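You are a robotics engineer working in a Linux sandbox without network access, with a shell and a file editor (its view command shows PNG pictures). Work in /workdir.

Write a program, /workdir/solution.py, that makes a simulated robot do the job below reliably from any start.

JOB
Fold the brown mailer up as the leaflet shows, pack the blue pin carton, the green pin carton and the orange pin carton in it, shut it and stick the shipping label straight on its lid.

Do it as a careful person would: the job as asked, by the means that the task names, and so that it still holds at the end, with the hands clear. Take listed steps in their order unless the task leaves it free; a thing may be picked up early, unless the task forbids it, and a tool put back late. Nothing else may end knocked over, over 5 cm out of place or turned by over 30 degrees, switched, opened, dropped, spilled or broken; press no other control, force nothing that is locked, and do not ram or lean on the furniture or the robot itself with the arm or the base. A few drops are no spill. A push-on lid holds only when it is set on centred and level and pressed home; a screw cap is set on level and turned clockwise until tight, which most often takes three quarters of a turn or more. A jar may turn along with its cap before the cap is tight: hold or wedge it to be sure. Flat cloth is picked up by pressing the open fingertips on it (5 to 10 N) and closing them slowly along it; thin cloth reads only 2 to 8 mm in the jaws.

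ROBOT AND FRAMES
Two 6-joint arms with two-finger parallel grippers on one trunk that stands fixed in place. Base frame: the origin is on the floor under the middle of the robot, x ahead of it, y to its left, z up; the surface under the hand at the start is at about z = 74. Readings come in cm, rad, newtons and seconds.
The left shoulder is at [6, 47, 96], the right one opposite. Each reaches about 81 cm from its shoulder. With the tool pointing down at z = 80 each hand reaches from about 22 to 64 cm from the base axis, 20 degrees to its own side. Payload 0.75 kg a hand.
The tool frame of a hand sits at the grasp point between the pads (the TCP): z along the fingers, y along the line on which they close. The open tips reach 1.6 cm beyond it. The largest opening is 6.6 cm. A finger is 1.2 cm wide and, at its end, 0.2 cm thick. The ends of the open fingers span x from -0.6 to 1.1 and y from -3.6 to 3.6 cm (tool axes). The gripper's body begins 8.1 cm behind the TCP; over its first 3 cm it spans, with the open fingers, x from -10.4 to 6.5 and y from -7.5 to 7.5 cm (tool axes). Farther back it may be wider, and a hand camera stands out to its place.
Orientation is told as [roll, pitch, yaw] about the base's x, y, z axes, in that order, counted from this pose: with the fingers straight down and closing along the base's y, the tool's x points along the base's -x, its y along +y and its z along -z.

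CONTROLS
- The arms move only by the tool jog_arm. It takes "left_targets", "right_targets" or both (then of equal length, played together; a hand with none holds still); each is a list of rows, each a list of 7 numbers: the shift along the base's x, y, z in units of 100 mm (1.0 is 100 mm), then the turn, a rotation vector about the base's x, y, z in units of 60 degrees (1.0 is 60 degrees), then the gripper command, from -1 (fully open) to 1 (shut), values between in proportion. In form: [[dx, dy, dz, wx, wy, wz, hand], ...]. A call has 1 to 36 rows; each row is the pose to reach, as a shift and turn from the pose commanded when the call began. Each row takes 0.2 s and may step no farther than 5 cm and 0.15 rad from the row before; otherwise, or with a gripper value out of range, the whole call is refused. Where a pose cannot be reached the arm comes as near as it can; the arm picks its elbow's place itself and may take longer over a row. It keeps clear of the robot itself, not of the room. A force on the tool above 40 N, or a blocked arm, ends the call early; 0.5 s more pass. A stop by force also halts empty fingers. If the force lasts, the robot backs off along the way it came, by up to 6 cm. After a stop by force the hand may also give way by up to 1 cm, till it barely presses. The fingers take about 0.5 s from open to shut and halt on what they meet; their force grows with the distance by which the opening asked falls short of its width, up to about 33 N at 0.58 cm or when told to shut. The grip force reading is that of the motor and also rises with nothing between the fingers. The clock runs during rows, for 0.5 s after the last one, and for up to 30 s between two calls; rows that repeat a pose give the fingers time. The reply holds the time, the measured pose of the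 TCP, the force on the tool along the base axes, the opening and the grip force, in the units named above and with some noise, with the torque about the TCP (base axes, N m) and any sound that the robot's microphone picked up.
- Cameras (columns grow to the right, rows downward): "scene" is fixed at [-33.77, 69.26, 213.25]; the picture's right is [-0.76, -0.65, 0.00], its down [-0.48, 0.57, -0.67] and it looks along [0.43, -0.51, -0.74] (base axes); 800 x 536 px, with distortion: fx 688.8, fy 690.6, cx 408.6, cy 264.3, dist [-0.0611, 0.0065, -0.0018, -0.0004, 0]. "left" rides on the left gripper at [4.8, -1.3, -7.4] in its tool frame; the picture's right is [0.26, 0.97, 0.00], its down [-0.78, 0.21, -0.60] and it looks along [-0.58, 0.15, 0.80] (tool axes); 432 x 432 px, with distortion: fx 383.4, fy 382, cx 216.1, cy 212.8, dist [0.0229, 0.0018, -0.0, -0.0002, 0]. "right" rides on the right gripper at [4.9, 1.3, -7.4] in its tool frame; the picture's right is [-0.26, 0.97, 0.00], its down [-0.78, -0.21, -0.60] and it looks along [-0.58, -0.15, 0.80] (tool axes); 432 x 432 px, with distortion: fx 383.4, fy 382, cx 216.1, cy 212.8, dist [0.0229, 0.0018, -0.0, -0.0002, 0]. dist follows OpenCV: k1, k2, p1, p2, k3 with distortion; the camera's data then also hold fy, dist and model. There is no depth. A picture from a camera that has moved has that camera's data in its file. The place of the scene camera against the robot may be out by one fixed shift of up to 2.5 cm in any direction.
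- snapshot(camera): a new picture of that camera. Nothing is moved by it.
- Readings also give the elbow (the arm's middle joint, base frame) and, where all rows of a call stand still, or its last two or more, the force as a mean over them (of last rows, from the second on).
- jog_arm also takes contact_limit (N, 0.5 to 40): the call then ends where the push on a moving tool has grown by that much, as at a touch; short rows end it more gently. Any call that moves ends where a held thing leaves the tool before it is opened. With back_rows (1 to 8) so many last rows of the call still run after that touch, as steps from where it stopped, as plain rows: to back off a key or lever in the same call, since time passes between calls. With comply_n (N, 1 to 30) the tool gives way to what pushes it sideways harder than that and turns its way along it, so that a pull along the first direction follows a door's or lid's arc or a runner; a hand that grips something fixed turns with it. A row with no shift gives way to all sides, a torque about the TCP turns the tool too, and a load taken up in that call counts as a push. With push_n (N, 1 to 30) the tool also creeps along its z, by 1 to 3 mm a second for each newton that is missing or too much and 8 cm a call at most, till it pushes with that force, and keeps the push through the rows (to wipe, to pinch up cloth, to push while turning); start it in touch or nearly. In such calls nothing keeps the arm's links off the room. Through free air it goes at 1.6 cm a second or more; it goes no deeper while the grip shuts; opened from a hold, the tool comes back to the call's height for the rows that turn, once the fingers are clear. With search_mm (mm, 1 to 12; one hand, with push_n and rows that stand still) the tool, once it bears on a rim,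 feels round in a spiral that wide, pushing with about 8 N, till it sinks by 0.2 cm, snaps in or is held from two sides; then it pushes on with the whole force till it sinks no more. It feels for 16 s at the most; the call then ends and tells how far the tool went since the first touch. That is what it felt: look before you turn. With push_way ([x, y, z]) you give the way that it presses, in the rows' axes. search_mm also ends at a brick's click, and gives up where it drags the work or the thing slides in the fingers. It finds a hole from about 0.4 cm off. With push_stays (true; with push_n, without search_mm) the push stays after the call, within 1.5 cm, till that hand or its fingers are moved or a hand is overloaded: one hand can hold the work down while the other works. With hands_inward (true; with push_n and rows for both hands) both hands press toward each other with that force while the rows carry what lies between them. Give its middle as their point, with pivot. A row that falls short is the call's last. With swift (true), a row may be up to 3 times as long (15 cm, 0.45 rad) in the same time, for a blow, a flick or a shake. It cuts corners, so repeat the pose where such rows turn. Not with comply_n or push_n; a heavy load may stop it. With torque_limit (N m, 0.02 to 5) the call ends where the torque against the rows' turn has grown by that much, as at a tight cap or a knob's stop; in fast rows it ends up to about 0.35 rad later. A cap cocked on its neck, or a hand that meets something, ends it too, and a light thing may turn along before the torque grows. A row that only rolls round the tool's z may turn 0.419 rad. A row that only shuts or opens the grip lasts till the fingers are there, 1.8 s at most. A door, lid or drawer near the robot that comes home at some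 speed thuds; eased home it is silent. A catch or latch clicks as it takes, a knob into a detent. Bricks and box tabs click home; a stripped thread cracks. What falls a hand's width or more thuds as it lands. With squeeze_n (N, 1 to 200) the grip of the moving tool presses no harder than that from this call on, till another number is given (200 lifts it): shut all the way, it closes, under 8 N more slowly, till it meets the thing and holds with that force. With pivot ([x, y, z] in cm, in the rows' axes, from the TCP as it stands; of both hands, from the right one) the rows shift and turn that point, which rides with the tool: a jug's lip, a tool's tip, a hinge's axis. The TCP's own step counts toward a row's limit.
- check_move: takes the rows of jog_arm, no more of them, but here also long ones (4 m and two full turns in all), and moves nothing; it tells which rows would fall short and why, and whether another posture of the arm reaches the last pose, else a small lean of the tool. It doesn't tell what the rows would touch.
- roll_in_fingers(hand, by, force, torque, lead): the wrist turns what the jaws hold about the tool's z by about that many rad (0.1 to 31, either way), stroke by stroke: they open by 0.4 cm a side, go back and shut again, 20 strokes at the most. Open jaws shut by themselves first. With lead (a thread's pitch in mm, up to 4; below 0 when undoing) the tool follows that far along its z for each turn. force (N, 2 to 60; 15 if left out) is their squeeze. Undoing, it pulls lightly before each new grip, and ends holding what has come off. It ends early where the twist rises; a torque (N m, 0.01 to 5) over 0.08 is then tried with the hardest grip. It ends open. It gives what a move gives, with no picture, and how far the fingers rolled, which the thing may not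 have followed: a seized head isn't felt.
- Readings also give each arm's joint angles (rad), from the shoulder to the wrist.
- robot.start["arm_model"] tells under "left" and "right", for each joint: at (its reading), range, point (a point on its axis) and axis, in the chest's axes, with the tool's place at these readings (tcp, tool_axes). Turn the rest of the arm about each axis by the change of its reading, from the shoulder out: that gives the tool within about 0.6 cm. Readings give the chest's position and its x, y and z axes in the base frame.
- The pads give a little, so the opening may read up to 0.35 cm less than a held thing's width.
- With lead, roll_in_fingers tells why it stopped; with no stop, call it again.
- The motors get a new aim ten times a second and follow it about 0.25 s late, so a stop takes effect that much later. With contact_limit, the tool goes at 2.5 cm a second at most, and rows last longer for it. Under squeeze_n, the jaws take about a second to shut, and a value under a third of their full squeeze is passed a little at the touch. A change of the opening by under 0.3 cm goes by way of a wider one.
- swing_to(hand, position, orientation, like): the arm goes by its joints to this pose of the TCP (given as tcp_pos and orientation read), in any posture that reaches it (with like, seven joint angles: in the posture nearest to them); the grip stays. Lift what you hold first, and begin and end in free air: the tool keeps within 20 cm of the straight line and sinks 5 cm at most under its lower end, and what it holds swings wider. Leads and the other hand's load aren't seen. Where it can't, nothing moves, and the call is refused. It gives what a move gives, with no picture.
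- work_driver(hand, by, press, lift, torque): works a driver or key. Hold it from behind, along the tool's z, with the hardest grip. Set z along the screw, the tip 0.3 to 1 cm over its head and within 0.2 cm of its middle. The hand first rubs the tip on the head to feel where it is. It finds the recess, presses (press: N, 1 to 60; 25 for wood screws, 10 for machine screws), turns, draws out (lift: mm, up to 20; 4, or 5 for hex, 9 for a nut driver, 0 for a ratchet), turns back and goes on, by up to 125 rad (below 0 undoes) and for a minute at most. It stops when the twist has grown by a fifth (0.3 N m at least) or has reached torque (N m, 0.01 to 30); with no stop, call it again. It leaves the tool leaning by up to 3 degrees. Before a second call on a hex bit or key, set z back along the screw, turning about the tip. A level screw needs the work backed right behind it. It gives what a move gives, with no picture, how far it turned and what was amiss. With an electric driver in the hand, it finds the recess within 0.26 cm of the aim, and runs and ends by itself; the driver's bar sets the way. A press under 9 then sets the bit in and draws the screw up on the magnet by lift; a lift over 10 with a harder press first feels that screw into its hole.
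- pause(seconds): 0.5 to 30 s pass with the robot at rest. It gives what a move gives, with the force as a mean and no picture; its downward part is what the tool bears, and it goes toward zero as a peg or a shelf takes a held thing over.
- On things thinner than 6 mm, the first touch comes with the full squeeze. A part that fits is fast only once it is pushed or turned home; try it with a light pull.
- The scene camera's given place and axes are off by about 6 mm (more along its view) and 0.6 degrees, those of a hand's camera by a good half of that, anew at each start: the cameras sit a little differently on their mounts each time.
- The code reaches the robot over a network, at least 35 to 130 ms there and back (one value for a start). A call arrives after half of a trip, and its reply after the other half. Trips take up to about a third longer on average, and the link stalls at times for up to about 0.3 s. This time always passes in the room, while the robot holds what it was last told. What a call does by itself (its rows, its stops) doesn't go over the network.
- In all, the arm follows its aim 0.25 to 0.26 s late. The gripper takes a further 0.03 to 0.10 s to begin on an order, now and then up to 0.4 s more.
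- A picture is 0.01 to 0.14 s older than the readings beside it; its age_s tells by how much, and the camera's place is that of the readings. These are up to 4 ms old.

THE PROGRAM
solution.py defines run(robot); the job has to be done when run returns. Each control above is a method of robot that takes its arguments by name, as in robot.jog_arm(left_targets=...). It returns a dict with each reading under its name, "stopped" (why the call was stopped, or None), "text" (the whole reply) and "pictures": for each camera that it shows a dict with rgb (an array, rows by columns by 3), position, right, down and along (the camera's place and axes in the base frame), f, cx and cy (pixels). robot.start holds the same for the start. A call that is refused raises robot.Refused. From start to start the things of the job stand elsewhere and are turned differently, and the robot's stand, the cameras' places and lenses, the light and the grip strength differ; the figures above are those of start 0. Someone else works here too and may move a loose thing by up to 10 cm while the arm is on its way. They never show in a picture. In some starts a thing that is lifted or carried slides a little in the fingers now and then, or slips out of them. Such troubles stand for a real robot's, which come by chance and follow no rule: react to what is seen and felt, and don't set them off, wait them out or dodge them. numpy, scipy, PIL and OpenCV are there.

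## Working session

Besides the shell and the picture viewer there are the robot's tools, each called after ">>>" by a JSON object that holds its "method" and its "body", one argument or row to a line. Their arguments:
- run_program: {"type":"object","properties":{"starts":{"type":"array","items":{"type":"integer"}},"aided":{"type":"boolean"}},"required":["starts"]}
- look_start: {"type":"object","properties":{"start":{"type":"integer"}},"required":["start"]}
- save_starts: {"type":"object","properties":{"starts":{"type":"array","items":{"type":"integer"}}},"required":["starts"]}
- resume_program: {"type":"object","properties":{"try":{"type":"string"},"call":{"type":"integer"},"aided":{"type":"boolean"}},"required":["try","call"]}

Start 0 reads:
clock: 0.0
left_tcp_pos: [34.3, 8.48, 100.97]
left_orientation: [0.019, 0.012, -0.002]
left_ft_force: [0.7, -0.2, 1.0]
left_ft_torque: [0.0, -0.02, -0.02]
left_grip_width: 6.61
left_grip_force: 0.0
left_joint angles: [0.937, 0.445, 0.0, 1.112, 0.0, 1.607, 0.935]
left_elbow: [16.79, 32.3, 120.5]
right_tcp_pos: [33.11, -25.55, 107.37]
right_orientation: [-0.012, 0.015, 0.002]
right_ft_force: [-0.3, 0.1, -0.2]
right_ft_torque: [-0.01, -0.05, 0.01]
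right_grip_width: 6.61
right_grip_force: 0.1
right_joint angles: [0.668, -0.033, 0.0, 1.564, 0.002, 1.63, 0.667]
right_elbow: [9.9, -43.92, 126.2]
chest position: [0.0, 0.0, 95.99]
chest axes: [[1.0, 0.0004, 0.0], [-0.0004, 1.0, 0.0], [0.0, 0.0, 1.0]]
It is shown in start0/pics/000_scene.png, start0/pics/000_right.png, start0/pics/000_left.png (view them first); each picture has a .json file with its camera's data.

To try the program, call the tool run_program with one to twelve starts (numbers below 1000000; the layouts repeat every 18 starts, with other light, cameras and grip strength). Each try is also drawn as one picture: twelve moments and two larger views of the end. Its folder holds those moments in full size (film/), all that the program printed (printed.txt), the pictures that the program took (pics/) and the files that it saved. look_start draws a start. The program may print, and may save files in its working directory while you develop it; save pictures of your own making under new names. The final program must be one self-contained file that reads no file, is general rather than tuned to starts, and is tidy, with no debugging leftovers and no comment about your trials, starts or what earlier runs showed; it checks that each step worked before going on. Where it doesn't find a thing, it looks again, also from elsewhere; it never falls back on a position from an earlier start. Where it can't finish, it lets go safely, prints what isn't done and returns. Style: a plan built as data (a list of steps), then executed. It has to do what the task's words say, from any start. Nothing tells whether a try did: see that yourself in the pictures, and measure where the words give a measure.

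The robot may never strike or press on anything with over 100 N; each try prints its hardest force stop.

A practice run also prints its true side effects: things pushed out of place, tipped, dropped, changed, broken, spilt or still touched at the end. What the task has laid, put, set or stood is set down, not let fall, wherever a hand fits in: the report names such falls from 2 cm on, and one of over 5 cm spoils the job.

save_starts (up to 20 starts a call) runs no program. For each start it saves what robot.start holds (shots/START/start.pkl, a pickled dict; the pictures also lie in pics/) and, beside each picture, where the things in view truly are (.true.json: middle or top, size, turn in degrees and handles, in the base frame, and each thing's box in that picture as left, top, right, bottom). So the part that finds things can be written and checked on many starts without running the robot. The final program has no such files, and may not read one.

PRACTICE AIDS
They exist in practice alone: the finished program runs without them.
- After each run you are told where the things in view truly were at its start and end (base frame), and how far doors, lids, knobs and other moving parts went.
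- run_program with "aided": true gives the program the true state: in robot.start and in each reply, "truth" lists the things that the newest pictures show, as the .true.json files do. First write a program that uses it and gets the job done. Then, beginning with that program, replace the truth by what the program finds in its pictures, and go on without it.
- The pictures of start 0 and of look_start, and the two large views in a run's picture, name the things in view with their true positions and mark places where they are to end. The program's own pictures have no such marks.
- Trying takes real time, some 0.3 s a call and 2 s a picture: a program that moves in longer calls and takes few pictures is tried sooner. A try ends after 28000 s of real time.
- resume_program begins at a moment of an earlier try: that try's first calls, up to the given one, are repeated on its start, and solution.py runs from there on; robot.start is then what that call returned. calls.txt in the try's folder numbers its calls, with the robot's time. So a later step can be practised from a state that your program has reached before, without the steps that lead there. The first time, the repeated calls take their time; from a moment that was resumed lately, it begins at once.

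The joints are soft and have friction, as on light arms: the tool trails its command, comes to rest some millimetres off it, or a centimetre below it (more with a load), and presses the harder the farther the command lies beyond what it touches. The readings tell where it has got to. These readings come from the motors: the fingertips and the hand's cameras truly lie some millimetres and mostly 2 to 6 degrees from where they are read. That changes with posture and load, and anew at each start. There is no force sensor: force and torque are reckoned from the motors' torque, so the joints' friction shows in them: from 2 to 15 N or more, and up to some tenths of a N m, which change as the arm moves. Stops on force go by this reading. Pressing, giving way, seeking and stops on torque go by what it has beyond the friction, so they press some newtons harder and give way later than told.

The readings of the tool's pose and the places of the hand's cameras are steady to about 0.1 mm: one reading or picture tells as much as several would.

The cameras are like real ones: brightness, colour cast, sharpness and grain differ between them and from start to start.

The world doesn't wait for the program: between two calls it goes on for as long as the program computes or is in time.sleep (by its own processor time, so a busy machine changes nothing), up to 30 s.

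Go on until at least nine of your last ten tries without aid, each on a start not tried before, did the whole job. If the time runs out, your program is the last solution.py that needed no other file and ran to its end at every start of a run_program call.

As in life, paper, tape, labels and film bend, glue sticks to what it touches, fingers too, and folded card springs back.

```bash
cd /workdir; ls -laR . | head -50; cat start0/pics/*.json; nproc; free -g; python3 -c "import cv2, scipy, numpy; print(cv2.__version__, scipy.__version__, numpy.__version__)"
```

```text
.:
total 16
drwxr-xr-x  4 agent agent 4096 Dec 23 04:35 .
drwxr-xr-x 22 root  root  4096 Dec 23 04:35 ..
drwxr-xr-x  2 agent agent 4096 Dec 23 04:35 pics
drwxr-xr-x  3 agent agent 4096 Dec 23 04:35 start0

./pics:
total 8
drwxr-xr-x 2 agent agent 4096 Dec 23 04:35 .
drwxr-xr-x 4 agent agent 4096 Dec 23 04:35 ..

./start0:
total 12
drwxr-xr-x 3 agent agent 4096 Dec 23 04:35 .
drwxr-xr-x 4 agent agent 4096 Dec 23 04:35 ..
drwxr-xr-x 2 agent agent 4096 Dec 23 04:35 pics

./start0/pics:
total 1168
drwxr-xr-x 2 agent agent   4096 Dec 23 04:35 .
drwxr-xr-x 3 agent agent   4096 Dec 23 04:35 ..
-rw-r--r-- 1 agent agent    269 Jan  1  1970 000_left.json
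-rw-r--r-- 1 agent agent 257484 Jan  1  1970 000_left.png
-rw-r--r-- 1 agent agent    274 Jan  1  1970 000_right.json
-rw-r--r-- 1 agent agent 225390 Jan  1  1970 000_right.png
-rw-r--r-- 1 agent agent    276 Jan  1  1970 000_scene.json
-rw-r--r-- 1 agent agent 686114 Jan  1  1970 000_scene.png
{"position": [29.49, 7.08, 108.35], "right": [-0.2555, 0.9666, 0.022], "down": [0.7824, 0.1933, 0.5921], "along": [0.568, 0.1685, -0.8055], "f": 383.4, "cx": 216.1, "cy": 212.8, "fy": 382.0, "dist": [0.0229, 0.0018, -0.0, -0.0002, 0], "model": "radial", "age_s": 0.025}{"position": [28.33, -24.23, 114.91], "right": [0.2533, 0.9673, -0.0144], "down": [0.7847, -0.1967, 0.5879], "along": [0.5658, -0.1602, -0.8088], "f": 383.4, "cx": 216.1, "cy": 212.8, "fy": 382.0, "dist": [0.0229, 0.0018, -0.0, -0.0002, 0], "model": "radial", "age_s": 0.02}{"position": [-33.77, 69.26, 213.25], "right": [-0.7605, -0.6493, 0.0], "down": [-0.4838, 0.5666, -0.667], "along": [0.4331, -0.5073, -0.745], "f": 688.8, "cx": 408.6, "cy": 264.3, "fy": 690.6, "dist": [-0.0611, 0.0065, -0.0018, -0.0004, 0], "model": "radial", "age_s": 0.014}2
               total        used        free      shared  buff/cache   available
Mem:               3           0           3           0           0           3
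Swap:              0           0           0
4.12.0 1.16.1 2.3.5
```

View /workdir/start0/pics/000_scene.png

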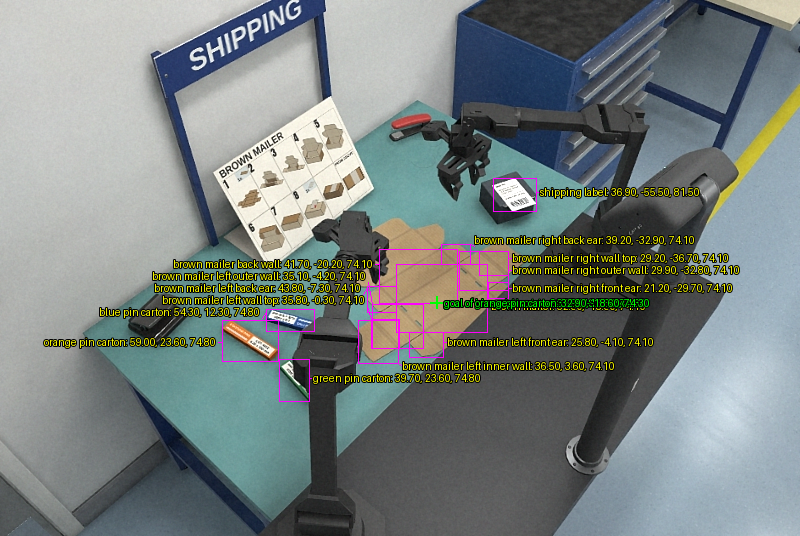

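View /workdir/start0/pics/000_right.png

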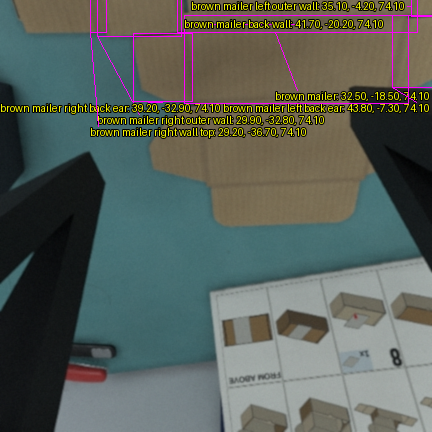

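View /workdir/start0/pics/000_left.png

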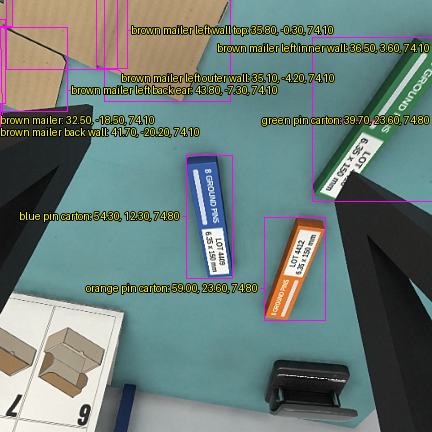

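>>> {"method": "save_starts", "body": {
  "starts": [0,1,2,3,4,5,6,7,8,9,10,11,12,13,14,15,16,17]
}}

```text
shots/0: start.pkl, pics/000_scene.true.json, pics/000_right.true.json, pics/000_left.true.json
shots/1: start.pkl, pics/000_scene.true.json, pics/000_right.true.json, pics/000_left.true.json
shots/2: start.pkl, pics/000_scene.true.json, pics/000_right.true.json, pics/000_left.true.json
shots/3: start.pkl, pics/000_scene.true.json, pics/000_right.true.json, pics/000_left.true.json
shots/4: start.pkl, pics/000_scene.true.json, pics/000_right.true.json, pics/000_left.true.json
shots/5: start.pkl, pics/000_scene.true.json, pics/000_right.true.json, pics/000_left.true.json
shots/6: start.pkl, pics/000_scene.true.json, pics/000_right.true.json, pics/000_left.true.json
shots/7: start.pkl, pics/000_scene.true.json, pics/000_right.true.json, pics/000_left.true.json
shots/8: start.pkl, pics/000_scene.true.json, pics/000_right.true.json, pics/000_left.true.json
shots/9: start.pkl, pics/000_scene.true.json, pics/000_right.true.json, pics/000_left.true.json
shots/10: start.pkl, pics/000_scene.true.json, pics/000_right.true.json, pics/000_left.true.json
shots/11: start.pkl, pics/000_scene.true.json, pics/000_right.true.json, pics/000_left.true.json
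shots/12: start.pkl, pics/000_scene.true.json, pics/000_right.true.json, pics/000_left.true.json
shots/13: start.pkl, pics/000_scene.true.json, pics/000_right.true.json, pics/000_left.true.json
shots/14: start.pkl, pics/000_scene.true.json, pics/000_right.true.json, pics/000_left.true.json
shots/15: start.pkl, pics/000_scene.true.json, pics/000_right.true.json, pics/000_left.true.json
shots/16: start.pkl, pics/000_scene.true.json, pics/000_right.true.json, pics/000_left.true.json
shots/17: start.pkl, pics/000_scene.true.json, pics/000_right.true.json, pics/000_left.true.json
```

```bash
cd /workdir; ls -R shots/0; python3 -c "
import pickle,json
d=pickle.load(open('shots/0/start.pkl','rb'))
for k,v in d.items():
    if k=='pictures':
        for c,p in v.items():
            print(c,{a:(b.shape if hasattr(b,'shape') else b) for a,b in p.items()})
    else: print(k,':',v)
"; python3 -c "
import json
t=json.load(open('/workdir/shots/0/pics/000_scene.true.json'))
print(type(t))
for x in (t if isinstance(t,list) else t.items()): print(x)
"
```

```text
shots/0:
pics
start.pkl

shots/0/pics:
000_left.json
000_left.png
000_left.true.json
000_right.json
000_right.png
000_right.true.json
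000_scene.json
000_scene.png
000_scene.true.json
stopped : None
text : clock: 0.0
left_tcp_pos: [34.3, 8.48, 100.97]
left_orientation: [0.019, 0.012, -0.002]
left_ft_force: [0.7, -0.2, 1.0]
left_ft_torque: [0.0, -0.02, -0.02]
left_grip_width: 6.61
left_grip_force: 0.0
left_joint angles: [0.937, 0.445, 0.0, 1.112, 0.0, 1.607, 0.935]
left_elbow: [16.79, 32.3, 120.5]
right_tcp_pos: [33.11, -25.55, 107.37]
right_orientation: [-0.012, 0.015, 0.002]
right_ft_force: [-0.3, 0.1, -0.2]
right_ft_torque: [-0.01, -0.05, 0.01]
right_grip_width: 6.61
right_grip_force: 0.1
right_joint angles: [0.668, -0.033, 0.0, 1.564, 0.002, 1.63, 0.667]
right_elbow: [9.9, -43.92, 126.2]
chest position: [0.0, 0.0, 95.99]
chest axes: [[1.0, 0.0004, 0.0], [-0.0004, 1.0, 0.0], [0.0, 0.0, 1.0]]
clock : 0.0
left_tcp_pos : [34.3, 8.48, 100.97]
left_orientation : [0.019, 0.012, -0.002]
left_ft_force : [0.7, -0.2, 1.0]
left_ft_torque : [0.0, -0.02, -0.02]
left_grip_width : 6.61
left_grip_force : 0.0
left_joint angles : [0.937, 0.445, 0.0, 1.112, 0.0, 1.607, 0.935]
left_elbow : [16.79, 32.3, 120.5]
right_tcp_pos : [33.11, -25.55, 107.37]
right_orientation : [-0.012, 0.015, 0.002]
right_ft_force : [-0.3, 0.1, -0.2]
right_ft_torque : [-0.01, -0.05, 0.01]
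right_grip_width : 6.61
right_grip_force : 0.1
right_joint angles : [0.668, -0.033, 0.0, 1.564, 0.002, 1.63, 0.667]
right_elbow : [9.9, -43.92, 126.2]
chest position : [0.0, 0.0, 95.99]
chest axes : [[1.0, 0.0004, 0.0], [-0.0004, 1.0, 0.0], [0.0, 0.0, 1.0]]
scene {'position': (3,), 'right': (3,), 'down': (3,), 'along': (3,), 'f': 688.8, 'cx': 408.6, 'cy': 264.3, 'fy': 690.6, 'dist': (5,), 'model': 'radial', 'age_s': 0.014, 'rgb': (536, 800, 3)}
right {'position': (3,), 'right': (3,), 'down': (3,), 'along': (3,), 'f': 383.4, 'cx': 216.1, 'cy': 212.8, 'fy': 382.0, 'dist': (5,), 'model': 'radial', 'age_s': 0.02, 'rgb': (432, 432, 3)}
left {'position': (3,), 'right': (3,), 'down': (3,), 'along': (3,), 'f': 383.4, 'cx': 216.1, 'cy': 212.8, 'fy': 382.0, 'dist': (5,), 'model': 'radial', 'age_s': 0.025, 'rgb': (432, 432, 3)}
arm_model : {'left': {'at': [0.93724, 0.44454, 0.0, 1.11212, -0.00035, 1.60832, 0.9348], 'range': [[-3.05433, 3.05433], [-1.81514, 1.22173], [0.0, 0.0], [0.03491, 3.10669], [-3.05433, 3.05433], [-1.8326, 2.19911], [-3.05433, 3.05433]], 'point': [[6.0, 47.0, -4.8], [6.0, 47.0, 0.0], [6.0, 47.0, 0.0], [16.82, 32.27, 24.52], [28.66, 16.15, 24.81], [34.58, 8.1, 24.95], [34.44, 8.3, 14.48]], 'axis': [[0.0, 0.0, -1.0], [0.8059, 0.5921, 0.0], [0.0, 0.0, 0.0], [0.8059, 0.5921, 0.0], [-0.592, 0.8058, -0.0141], [0.8059, 0.5921, 0.0003], [0.0136, -0.019, 0.9997]], 'slides': [False, False, False, False, False, False, False], 'tcp': [34.32, 8.48, 4.98], 'tool_axes': [[-0.9999, 0.0015, 0.0128], [0.0017, 0.9998, 0.019], [-0.0128, 0.019, -0.9997]]}, 'right': {'at': [0.66864, -0.03229, 0.0, 1.56434, 0.00087, 1.63014, 0.66672], 'range': [[-3.05433, 3.05433], [-1.81514, 1.22173], [0.0, 0.0], [0.03491, 3.10669], [-3.05433, 3.05433], [-1.8326, 2.19911], [-3.05433, 3.05433]], 'point':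 [[6.0, -47.0, -4.81], [6.0, -47.0, 0.0], [6.0, -47.0, 0.0], [9.91, -43.91, 30.18], [25.59, -31.52, 30.95], [33.43, -25.33, 31.34], [33.26, -25.45, 20.87]], 'axis': [[0.0, 0.0, 1.0], [-0.62, 0.7846, 0.0], [0.0, 0.0, 0.0], [-0.62, 0.7846, 0.0], [0.784, 0.6195, 0.0388], [-0.62, 0.7846, 0.0009], [-0.0166, -0.012, -0.9998]], 'slides': [False, False, False, False, False, False, False], 'tcp': [33.11, -25.57, 11.37], 'tool_axes': [[-0.9999, -0.0012, 0.0159], [-0.0013, 0.9999, -0.012], [-0.0158, -0.012, -0.9998]]}}
<class 'dict'>
('time_s', 0.0)
('things', [{'name': 'brown mailer', 'centre': [32.5, -18.5, 74.1], 'size': [21.6, 11.3, 0.3], 'yaw': -100.0, 'tilt': 0, 'foot_top_z': [74.0, 74.3], 'box': [396, 264, 487, 332]}, {'name': 'blue pin carton', 'centre': [54.3, 12.3, 74.8], 'size': [15.6, 3.0, 1.6], 'yaw': 23.0, 'tilt': 0, 'foot_top_z': [74.0, 75.6], 'box': [266, 309, 314, 331]}, {'name': 'brown mailer inside', 'top': [32.9, -18.6, 74.3], 'size': [17.2, 8.6], 'yaw': -100.0}, {'name': 'green pin carton', 'centre': [39.7, 23.6, 74.8], 'size': [15.6, 3.0, 1.6], 'yaw': -7.0, 'tilt': 0, 'foot_top_z': [74.0, 75.6], 'box': [279, 359, 309, 401]}, {'name': 'orange pin carton', 'centre': [59.0, 23.6, 74.8], 'size': [15.6, 3.0, 1.6], 'yaw': -173.0, 'tilt': 0, 'foot_top_z': [74.0, 75.6], 'box': [222, 320, 278, 361]}, {'name': 'shipping label', 'centre': [36.9, -55.5, 81.5], 'size': [7.6, 11.4, 0.0], 'yaw': -114.0, 'tilt': 0, 'foot_top_z': [81.4, 81.6], 'box': [493, 178, 536, 211]}, {'name': 'brown mailer left inner wall', 'centre': [36.5, 3.6, 74.1], 'handles': [[37.0, 6.3, 74.1]], 'moves': 'turns', 'axis': [0.98, -0.18, 0.0], 'pivot': [35.9, 0.0, 74.1], 'now': 0.0, 'shut_open': [90.0, 0.0], 'box': [358, 320, 398, 363]}, {'name': 'brown mailer left wall top', 'centre': [35.8, -0.3, 74.1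], 'moves': 'turns', 'axis': [0.98, -0.18, 0.0], 'pivot': [35.7, -0.7, 74.1], 'now': 0.0, 'shut_open': [90.0, 0.0], 'box': [371, 319, 399, 348]}, {'name': 'brown mailer left outer wall', 'centre': [35.1, -4.2, 74.1], 'moves': 'turns', 'axis': [0.98, -0.18, 0.0], 'pivot': [34.4, -7.8, 74.1], 'now': -0.0, 'shut_open': [90.0, 0.0], 'box': [372, 304, 423, 348]}, {'name': 'brown mailer left front ear', 'centre': [25.8, -4.1, 74.1], 'handles': [[26.5, -2.2, 74.1]], 'moves': 'turns', 'axis': [0.98, -0.18, 0.0], 'pivot': [25.2, -6.5, 74.1], 'now': -0.0, 'shut_open': [90.0, 0.0], 'box': [409, 332, 443, 357]}, {'name': 'brown mailer left back ear', 'centre': [43.8, -7.3, 74.1], 'handles': [[43.8, -5.4, 74.1]], 'moves': 'turns', 'axis': [0.98, -0.18, 0.0], 'pivot': [43.6, -9.8, 74.1], 'now': 0.0, 'shut_open': [90.0, 0.0], 'box': [367, 286, 396, 312]}, {'name': 'brown mailer right outer wall', 'centre': [29.9, -32.8, 74.1], 'moves': 'turns', 'axis': [-0.98, 0.18, 0.0], 'pivot': [30.6, -29.2, 74.1], 'now': -0.0, 'shut_open': [90.0, 0.0], 'box': [459, 251, 508, 290]}, {'name': 'brown mailer right back ear', 'centre': [39.2, -32.9, 74.1], 'handles': [[38.5, -34.8, 74.1]], 'moves': 'turns', 'axis': [-0.98, 0.18, 0.0], 'pivot': [39.9, -30.5, 74.1], 'now': 0.0, 'shut_open': [90.0, 0.0], 'box': [441, 244, 470, 264]}, {'name': 'brown mailer back wall', 'centre': [41.7, -20.2, 74.1], 'moves': 'turns', 'axis': [-0.18, -0.98, 0.0], 'pivot': [38.1, -19.5, 74.1], 'now': -0.0, 'shut_open': [90.0, 0.0], 'box': [379, 249, 457, 303]}, {'name': 'brown mailer right wall top', 'centre': [29.2, -36.7, 74.1], 'moves': 'turns', 'axis': [-0.98, 0.18, 0.0], 'pivot': [29.3, -36.3, 74.1], 'now': 0.0, 'shut_open': [90.0, 0.0], 'box': [479, 251, 508, 275]}, {'name': 'brown mailer right front ear', 'centre': [21.2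, -29.7, 74.1], 'handles': [[21.2, -31.6, 74.1]], 'moves': 'turns', 'axis': [-0.98, 0.18, 0.0], 'pivot': [21.4, -27.1, 74.1], 'now': -0.0, 'shut_open': [90.0, 0.0], 'box': [488, 282, 508, 298]}])
```

```bash
cd /workdir; python3 -c "
import json
for s in range(18):
    al={}
    for c in ['scene','left','right']:
        t=json.load(open(f'/workdir/shots/{s}/pics/000_{c}.true.json'))
        for x in t['things']: al[x['name']]=x
    print(s)
    for n in al:
        x=al[n]
        if 'size' in x: print('   ',n,x.get('centre',x.get('top')),x['size'],x['yaw'])
    if s in(1,2,3):
        for n in al:
            if 'pivot' in al[n]: print('      ',al[n])
"
python3 -c "
from PIL import Image
ims=[Image.open(f'/workdir/shots/{s}/pics/000_scene.png') for s in range(18)]
for k in range(3):
    W=Image.new('RGB',(1600,536*3))
    for i in range(6): W.paste(ims[k*6+i],((i%2)*800,(i//2)*536))
    W.save(f'/workdir/pics/m{k}.png')
im=ims[0].crop((200,80,400,280)).resize((1200,1200),Image.LANCZOS); im.save('/workdir/pics/leaf.png')
"
```

```text
0
    brown mailer [32.5, -18.5, 74.1] [21.6, 11.3, 0.3] -100.0
    blue pin carton [54.3, 12.3, 74.8] [15.6, 3.0, 1.6] 23.0
    brown mailer inside [32.9, -18.6, 74.3] [17.2, 8.6] -100.0
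    green pin carton [39.7, 23.6, 74.8] [15.6, 3.0, 1.6] -7.0
    orange pin carton [59.0, 23.6, 74.8] [15.6, 3.0, 1.6] -173.0
    shipping label [36.9, -55.5, 81.5] [7.6, 11.4, 0.0] -114.0
1
    brown mailer [33.9, -4.5, 74.1] [21.6, 11.3, 0.3] -116.0
    blue pin carton [53.7, 19.5, 74.8] [15.6, 3.0, 1.6] -32.0
    brown mailer inside [34.2, -4.7, 74.3] [17.2, 8.6] -116.0
    green pin carton [44.9, 31.0, 74.8] [15.6, 3.0, 1.6] -2.0
    orange pin carton [33.7, 45.5, 74.8] [15.6, 3.0, 1.6] -48.0
    shipping label [36.4, -45.0, 81.5] [7.6, 11.4, 0.0] -81.0
       {'name': 'brown mailer right outer wall', 'centre': [27.4, -17.5, 74.1], 'moves': 'turns', 'axis': [-0.9, 0.45, 0.0], 'pivot': [29.0, -14.2, 74.1], 'now': -0.0, 'shut_open': [90.0, 0.0], 'box': [80, -9, 179, 62]}
       {'name': 'brown mailer right back ear', 'centre': [36.3, -20.2, 74.1], 'handles': [[35.1, -21.8, 74.1]], 'moves': 'turns', 'axis': [-0.9, 0.45, 0.0], 'pivot': [37.6, -18.1, 74.1], 'now': 0.0, 'shut_open': [90.0, 0.0], 'box': [110, 55, 175, 141]}
       {'name': 'brown mailer back wall', 'centre': [42.2, -8.7, 74.1], 'moves': 'turns', 'axis': [-0.45, -0.9, 0.0], 'pivot': [38.9, -7.0, 74.1], 'now': -0.0, 'shut_open': [90.0, 0.0], 'box': [166, 61, 392, 173]}
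       {'name': 'brown mailer right wall top', 'centre': [25.6, -21.1, 74.1], 'moves': 'turns', 'axis': [-0.9, 0.45, 0.0], 'pivot': [25.8, -20.7, 74.1], 'now': 0.0, 'shut_open': [90.0, 0.0], 'box': [71, -10, 82, 41]}
       {'name': 'brown mailer right front ear', 'centre': [19.9, -12.1, 74.1], 'handles': [[19.3, -14.0, 74.1]], 'moves': 'turns', 'axis': [-0.9, 0.45, 0.0], 'pivot': [20.8, -9.7, 74.1], 'now': -0.0, 'shut_open': [90.0, 0.0]}
       {'name': 'brown mailer left inner wall', 'centre': [43.8, 15.6, 74.1], 'handles': [[45.1, 18.1, 74.1]], 'moves': 'turns', 'axis': [0.9, -0.45, 0.0], 'pivot': [42.2, 12.3, 74.1], 'now': 0.0, 'shut_open': [90.0, 0.0]}
       {'name': 'brown mailer front wall', 'centre': [25.5, -0.4, 74.1], 'moves': 'turns', 'axis': [0.45, 0.9, 0.0], 'pivot': [28.8, -2.0, 74.1], 'now': -0.0, 'shut_open': [90.0, 0.0]}
       {'name': 'brown mailer left front ear', 'centre': [31.4, 11.2, 74.1], 'handles': [[32.6, 12.8, 74.1]], 'moves': 'turns', 'axis': [0.9, -0.45, 0.0], 'pivot': [30.1, 9.1, 74.1], 'now': -0.0, 'shut_open': [90.0, 0.0]}
       {'name': 'brown mailer right inner wall', 'centre': [23.9, -24.6, 74.1], 'handles': [[22.6, -27.1, 74.1]], 'moves': 'turns', 'axis': [-0.9, 0.45, 0.0], 'pivot': [25.5, -21.4, 74.1], 'now': 0.0, 'shut_open': [90.0, 0.0], 'box': [-8, -11, 73, 39]}
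       {'name': 'brown mailer left wall top', 'centre': [42.1, 12.0, 74.1], 'moves': 'turns', 'axis': [0.9, -0.45, 0.0], 'pivot': [41.9, 11.7, 74.1], 'now': 0.0, 'shut_open': [90.0, 0.0]}
2
    brown mailer [32.5, 13.6, 74.1] [21.6, 11.3, 0.3] -110.0
    blue pin carton [45.3, 55.8, 74.8] [15.6, 3.0, 1.6] 16.0
    brown mailer inside [32.9, 13.4, 74.3] [17.2, 8.6] -110.0
    green pin carton [51.7, 34.1, 74.8] [15.6, 3.0, 1.6] -104.0
    orange pin carton [26.7, 43.2, 74.8] [15.6, 3.0, 1.6] 39.0
    shipping label [49.5, -32.1, 81.5] [7.6, 11.4, 0.0] -67.0
       {'name': 'brown mailer right outer wall', 'centre': [27.5, 0.0, 74.1], 'moves': 'turns', 'axis': [-0.94, 0.34, 0.0], 'pivot': [28.8, 3.4, 74.1], 'now': -0.0, 'shut_open': [90.0, 0.0], 'box': [160, -9, 267, 73]}
       {'name': 'brown mailer right wall top', 'centre': [26.2, -3.8, 74.1], 'moves': 'turns', 'axis': [-0.94, 0.34, 0.0], 'pivot': [26.3, -3.4, 74.1], 'now': 0.0, 'shut_open': [90.0, 0.0], 'box': [153, -9, 165, 55]}
       {'name': 'brown mailer right back ear', 'centre': [36.6, -1.8, 74.1], 'handles': [[35.6, -3.5, 74.1]], 'moves': 'turns', 'axis': [-0.94, 0.34, 0.0], 'pivot': [37.7, 0.5, 74.1], 'now': 0.0, 'shut_open': [90.0, 0.0], 'box': [185, 68, 254, 150]}
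       {'name': 'brown mailer right inner wall', 'centre': [24.8, -7.5, 74.1], 'handles': [[23.8, -10.1, 74.1]], 'moves': 'turns', 'axis': [-0.94, 0.34, 0.0], 'pivot': [26.1, -4.1, 74.1], 'now': 0.0, 'shut_open': [90.0, 0.0], 'box': [51, -10, 155, 54]}
       {'name': 'brown mailer back wall', 'centre': [41.3, 10.4, 74.1], 'moves': 'turns', 'axis': [-0.34, -0.94, 0.0], 'pivot': [37.8, 11.6, 74.1], 'now': -0.0, 'shut_open': [90.0, 0.0], 'box': [238, 71, 439, 168]}
       {'name': 'brown mailer front wall', 'centre': [23.8, 16.8, 74.1], 'moves': 'turns', 'axis': [0.34, 0.94, 0.0], 'pivot': [27.2, 15.5, 74.1], 'now': -0.0, 'shut_open': [90.0, 0.0]}
       {'name': 'brown mailer right lid wing', 'centre': [45.5, -4.4, 74.1], 'handles': [[45.5, -7.5, 74.1]], 'moves': 'turns', 'axis': [-0.94, 0.34, 0.0], 'pivot': [46.3, -1.8, 74.1], 'now': 0.0, 'shut_open': [90.0, 0.0], 'box': [174, 154, 247, 234]}
       {'name': 'brown mailer lid', 'centre': [49.8, 7.3, 74.1], 'moves': 'turns', 'axis': [-0.34, -0.94, 0.0], 'pivot': [44.7, 9.1, 74.1], 'now': -0.0, 'shut_open': [90.0, 0.0], 'box': [228, 153, 406, 258]}
       {'name': 'brown mailer left inner wall', 'centre': [40.2, 34.6, 74.1], 'handles': [[41.2, 37.3, 74.1]], 'moves': 'turns', 'axis': [0.94, -0.34, 0.0], 'pivot': [39.0, 31.3, 74.1], 'now': 0.0, 'shut_open': [90.0, 0.0]}
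       {'name': 'brown mailer left wall top', 'centre': [38.8, 30.9, 74.1], 'moves': 'turns', 'axis': [0.94, -0.34, 0.0], 'pivot': [38.7, 30.6, 74.1], 'now': 0.0, 'shut_open': [90.0, 0.0]}
3
    brown mailer [29.8, -5.0, 74.1] [21.6, 11.3, 0.3] -62.0
    blue pin carton [35.8, 21.3, 74.8] [15.6, 3.0, 1.6] -7.0
    brown mailer inside [30.1, -4.8, 74.3] [17.2, 8.6] -62.0
    green pin carton [31.9, 30.0, 74.8] [15.6, 3.0, 1.6] 7.0
    orange pin carton [43.4, 36.1, 74.8] [15.6, 3.0, 1.6] 177.0
    shipping label [51.3, -38.6, 81.5] [7.6, 11.4, 0.0] -57.0
       {'name': 'brown mailer left lid wing', 'centre': [40.0, 14.7, 74.1], 'handles': [[39.6, 17.7, 74.1]], 'moves': 'turns', 'axis': [0.88, 0.48, 0.0], 'pivot': [41.2, 12.3, 74.2], 'now': -0.0, 'shut_open': [90.0, 0.0], 'box': [417, 72, 439, 114]}
       {'name': 'brown mailer front wall', 'centre': [21.6, -9.4, 74.1], 'moves': 'turns', 'axis': [-0.48, 0.88, 0.0], 'pivot': [24.8, -7.7, 74.1], 'now': -0.0, 'shut_open': [90.0, 0.0], 'box': [45, -10, 200, 91]}
       {'name': 'brown mailer left back ear', 'centre': [31.6, 10.8, 74.1], 'handles': [[30.4, 12.3, 74.1]], 'moves': 'turns', 'axis': [0.88, 0.48, 0.0], 'pivot': [33.0, 8.7, 74.1], 'now': 0.0, 'shut_open': [90.0, 0.0], 'box': [380, -11, 440, 74]}
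       {'name': 'brown mailer back wall', 'centre': [38.0, -0.5, 74.1], 'moves': 'turns', 'axis': [0.48, -0.88, 0.0], 'pivot': [34.7, -2.3, 74.1], 'now': -0.0, 'shut_open': [90.0, 0.0], 'box': [201, 11, 425, 214]}
       {'name': 'brown mailer right outer wall', 'centre': [36.7, -17.7, 74.1], 'moves': 'turns', 'axis': [-0.88, -0.48, 0.0], 'pivot': [34.9, -14.5, 74.1], 'now': 0.0, 'shut_open': [90.0, 0.0], 'box': [66, 94, 198, 215]}
       {'name': 'brown mailer left outer wall', 'centre': [22.9, 7.8, 74.1], 'moves': 'turns', 'axis': [0.88, 0.48, 0.0], 'pivot': [24.6, 4.5, 74.1], 'now': -0.0, 'shut_open': [90.0, 0.0], 'box': [371, -10, 403, 8]}
       {'name': 'brown mailer right front ear', 'centre': [27.9, -20.8, 74.1], 'handles': [[29.2, -22.3, 74.1]], 'moves': 'turns', 'axis': [-0.88, -0.48, 0.0], 'pivot': [26.5, -18.7, 74.1], 'now': -0.0, 'shut_open': [90.0, 0.0], 'box': [32, 31, 111, 124]}
       {'name': 'brown mailer left front ear', 'centre': [15.5, 2.1, 74.1], 'handles': [[14.9, 4.0, 74.1]], 'moves': 'turns', 'axis': [0.88, 0.48, 0.0], 'pivot': [16.5, -0.2, 74.1], 'now': -0.0, 'shut_open': [90.0, 0.0]}
       {'name': 'brown mailer left wall top', 'centre': [21.0, 11.3, 74.1], 'moves': 'turns', 'axis': [0.88, 0.48, 0.0], 'pivot': [21.1, 11.0, 74.1], 'now': 0.0, 'shut_open': [90.0, 0.0]}
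       {'name': 'brown mailer left inner wall', 'centre': [19.1, 14.7, 74.1], 'handles': [[17.7, 17.2, 74.1]], 'moves': 'turns', 'axis': [0.88, 0.48, 0.0], 'pivot': [20.8, 11.6, 74.1], 'now': 0.0, 'shut_open': [90.0, 0.0]}
4
    brown mailer [34.8, -12.6, 74.1] [21.6, 11.3, 0.3] -123.0
    blue pin carton [26.9, 18.6, 74.8] [15.6, 3.0, 1.6] 12.0
    brown mailer inside [35.1, -12.8, 74.3] [17.2, 8.6] -123.0
    green pin carton [45.5, 21.8, 74.8] [15.6, 3.0, 1.6] 12.0
    orange pin carton [37.5, 40.9, 74.8] [15.6, 3.0, 1.6] -131.0
    shipping label [50.0, -43.7, 81.5] [7.6, 11.4, 0.0] -75.0
5
    brown mailer [30.0, -4.6, 74.1] [21.6, 11.3, 0.3] -74.0
    blue pin carton [40.6, 30.5, 74.8] [15.6, 3.0, 1.6] -8.0
    brown mailer inside [30.4, -4.5, 74.3] [17.2, 8.6] -74.0
    green pin carton [33.8, 37.0, 74.8] [15.6, 3.0, 1.6] 3.0
    orange pin carton [42.5, 49.4, 74.8] [15.6, 3.0, 1.6] -54.0
    shipping label [45.7, -34.4, 81.5] [7.6, 11.4, 0.0] -85.0
6
    brown mailer [34.8, -8.6, 74.1] [21.6, 11.3, 0.3] -70.0
    blue pin carton [42.3, 25.1, 74.8] [15.6, 3.0, 1.6] -2.0
    brown mailer inside [35.2, -8.4, 74.3] [17.2, 8.6] -70.0
    green pin carton [42.3, 31.6, 74.8] [15.6, 3.0, 1.6] 8.0
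    orange pin carton [46.3, 43.7, 74.8] [15.6, 3.0, 1.6] -103.0
    shipping label [49.2, -41.2, 81.5] [7.6, 11.4, 0.0] -60.0
7
    brown mailer [34.5, -1.0, 74.1] [21.6, 11.3, 0.3] -88.0
    blue pin carton [51.0, 28.6, 74.8] [15.6, 3.0, 1.6] -180.0
    brown mailer inside [34.9, -1.0, 74.3] [17.2, 8.6] -88.0
    green pin carton [52.8, 21.8, 74.8] [15.6, 3.0, 1.6] -9.0
    orange pin carton [55.2, 35.8, 74.8] [15.6, 3.0, 1.6] -17.0
    shipping label [43.1, -52.7, 81.5] [7.6, 11.4, 0.0] -108.0
8
    brown mailer [29.0, 0.3, 74.1] [21.6, 11.3, 0.3] -60.0
    blue pin carton [39.1, 30.6, 74.8] [15.6, 3.0, 1.6] -14.0
    brown mailer inside [29.3, 0.5, 74.3] [17.2, 8.6] -60.0
    green pin carton [41.3, 38.2, 74.8] [15.6, 3.0, 1.6] 0.0
    orange pin carton [25.7, 46.5, 74.8] [15.6, 3.0, 1.6] 13.0
    shipping label [34.5, -42.2, 81.5] [7.6, 11.4, 0.0] -65.0
9
    brown mailer [32.5, -5.7, 74.1] [21.6, 11.3, 0.3] -102.0
    blue pin carton [50.7, 23.2, 74.8] [15.6, 3.0, 1.6] -35.0
    brown mailer inside [32.9, -5.8, 74.3] [17.2, 8.6] -102.0
    green pin carton [41.7, 33.3, 74.8] [15.6, 3.0, 1.6] 6.0
    orange pin carton [31.9, 47.3, 74.8] [15.6, 3.0, 1.6] 117.0
    shipping label [37.0, -44.2, 81.5] [7.6, 11.4, 0.0] -124.0
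10
    brown mailer [34.1, -7.0, 74.1] [21.6, 11.3, 0.3] -72.0
    blue pin carton [54.7, 21.0, 74.8] [15.6, 3.0, 1.6] -43.0
    brown mailer inside [34.4, -6.8, 74.3] [17.2, 8.6] -72.0
    green pin carton [33.3, 28.4, 74.8] [15.6, 3.0, 1.6] 25.0
    orange pin carton [40.0, 44.4, 74.8] [15.6, 3.0, 1.6] 114.0
    shipping label [35.6, -43.1, 81.5] [7.6, 11.4, 0.0] -113.0
11
    brown mailer [29.4, 0.6, 74.1] [21.6, 11.3, 0.3] -99.0
    blue pin carton [53.3, 25.0, 74.8] [15.6, 3.0, 1.6] 15.0
    brown mailer inside [29.8, 0.6, 74.3] [17.2, 8.6] -99.0
    green pin carton [39.1, 39.4, 74.8] [15.6, 3.0, 1.6] 0.0
    orange pin carton [39.3, 53.3, 74.8] [15.6, 3.0, 1.6] 145.0
    shipping label [43.8, -36.7, 81.5] [7.6, 11.4, 0.0] -71.0
12
    brown mailer [29.1, -18.4, 74.1] [21.6, 11.3, 0.3] -120.0
    blue pin carton [31.7, 16.6, 74.8] [15.6, 3.0, 1.6] 175.0
    brown mailer inside [29.5, -18.6, 74.3] [17.2, 8.6] -120.0
    green pin carton [36.1, 23.2, 74.8] [15.6, 3.0, 1.6] -6.0
    orange pin carton [38.7, 31.1, 74.8] [15.6, 3.0, 1.6] 174.0
    shipping label [45.0, -49.7, 81.5] [7.6, 11.4, 0.0] -93.0
13
    brown mailer [28.0, 8.6, 74.1] [21.6, 11.3, 0.3] -82.0
    blue pin carton [50.4, 32.8, 74.8] [15.6, 3.0, 1.6] -150.0
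    brown mailer inside [28.4, 8.7, 74.3] [17.2, 8.6] -82.0
    green pin carton [27.0, 43.8, 74.8] [15.6, 3.0, 1.6] 9.0
    orange pin carton [49.8, 48.2, 74.8] [15.6, 3.0, 1.6] -15.0
    shipping label [32.5, -36.3, 81.5] [7.6, 11.4, 0.0] -60.0
14
    brown mailer [31.5, -7.7, 74.1] [21.6, 11.3, 0.3] -93.0
    blue pin carton [52.9, 21.5, 74.8] [15.6, 3.0, 1.6] 41.0
    brown mailer inside [31.9, -7.7, 74.3] [17.2, 8.6] -93.0
    green pin carton [35.3, 27.9, 74.8] [15.6, 3.0, 1.6] 5.0
    orange pin carton [33.8, 42.5, 74.8] [15.6, 3.0, 1.6] -49.0
    shipping label [54.0, -44.8, 81.5] [7.6, 11.4, 0.0] -108.0
15
    brown mailer [35.0, -14.2, 74.1] [21.6, 11.3, 0.3] -119.0
    blue pin carton [50.6, 16.9, 74.8] [15.6, 3.0, 1.6] -21.0
    brown mailer inside [35.4, -14.4, 74.3] [17.2, 8.6] -119.0
    green pin carton [37.8, 30.5, 74.8] [15.6, 3.0, 1.6] -2.0
    orange pin carton [42.0, 37.0, 74.8] [15.6, 3.0, 1.6] -170.0
    shipping label [37.1, -48.0, 81.5] [7.6, 11.4, 0.0] -118.0
16
    brown mailer [32.1, -2.0, 74.1] [21.6, 11.3, 0.3] -96.0
    blue pin carton [48.9, 25.5, 74.8] [15.6, 3.0, 1.6] -17.0
    brown mailer inside [32.5, -2.0, 74.3] [17.2, 8.6] -96.0
    green pin carton [46.5, 33.0, 74.8] [15.6, 3.0, 1.6] 6.0
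    orange pin carton [60.3, 40.0, 74.8] [15.6, 3.0, 1.6] 111.0
    shipping label [48.9, -43.1, 81.5] [7.6, 11.4, 0.0] -59.0
17
    brown mailer [26.1, 10.9, 74.1] [21.6, 11.3, 0.3] -58.0
    blue pin carton [34.1, 39.1, 74.8] [15.6, 3.0, 1.6] 13.0
    green pin carton [25.6, 50.0, 74.8] [15.6, 3.0, 1.6] 7.0
    orange pin carton [39.7, 56.3, 74.8] [15.6, 3.0, 1.6] -6.0
    shipping label [44.6, -33.7, 81.5] [7.6, 11.4, 0.0] -91.0
```

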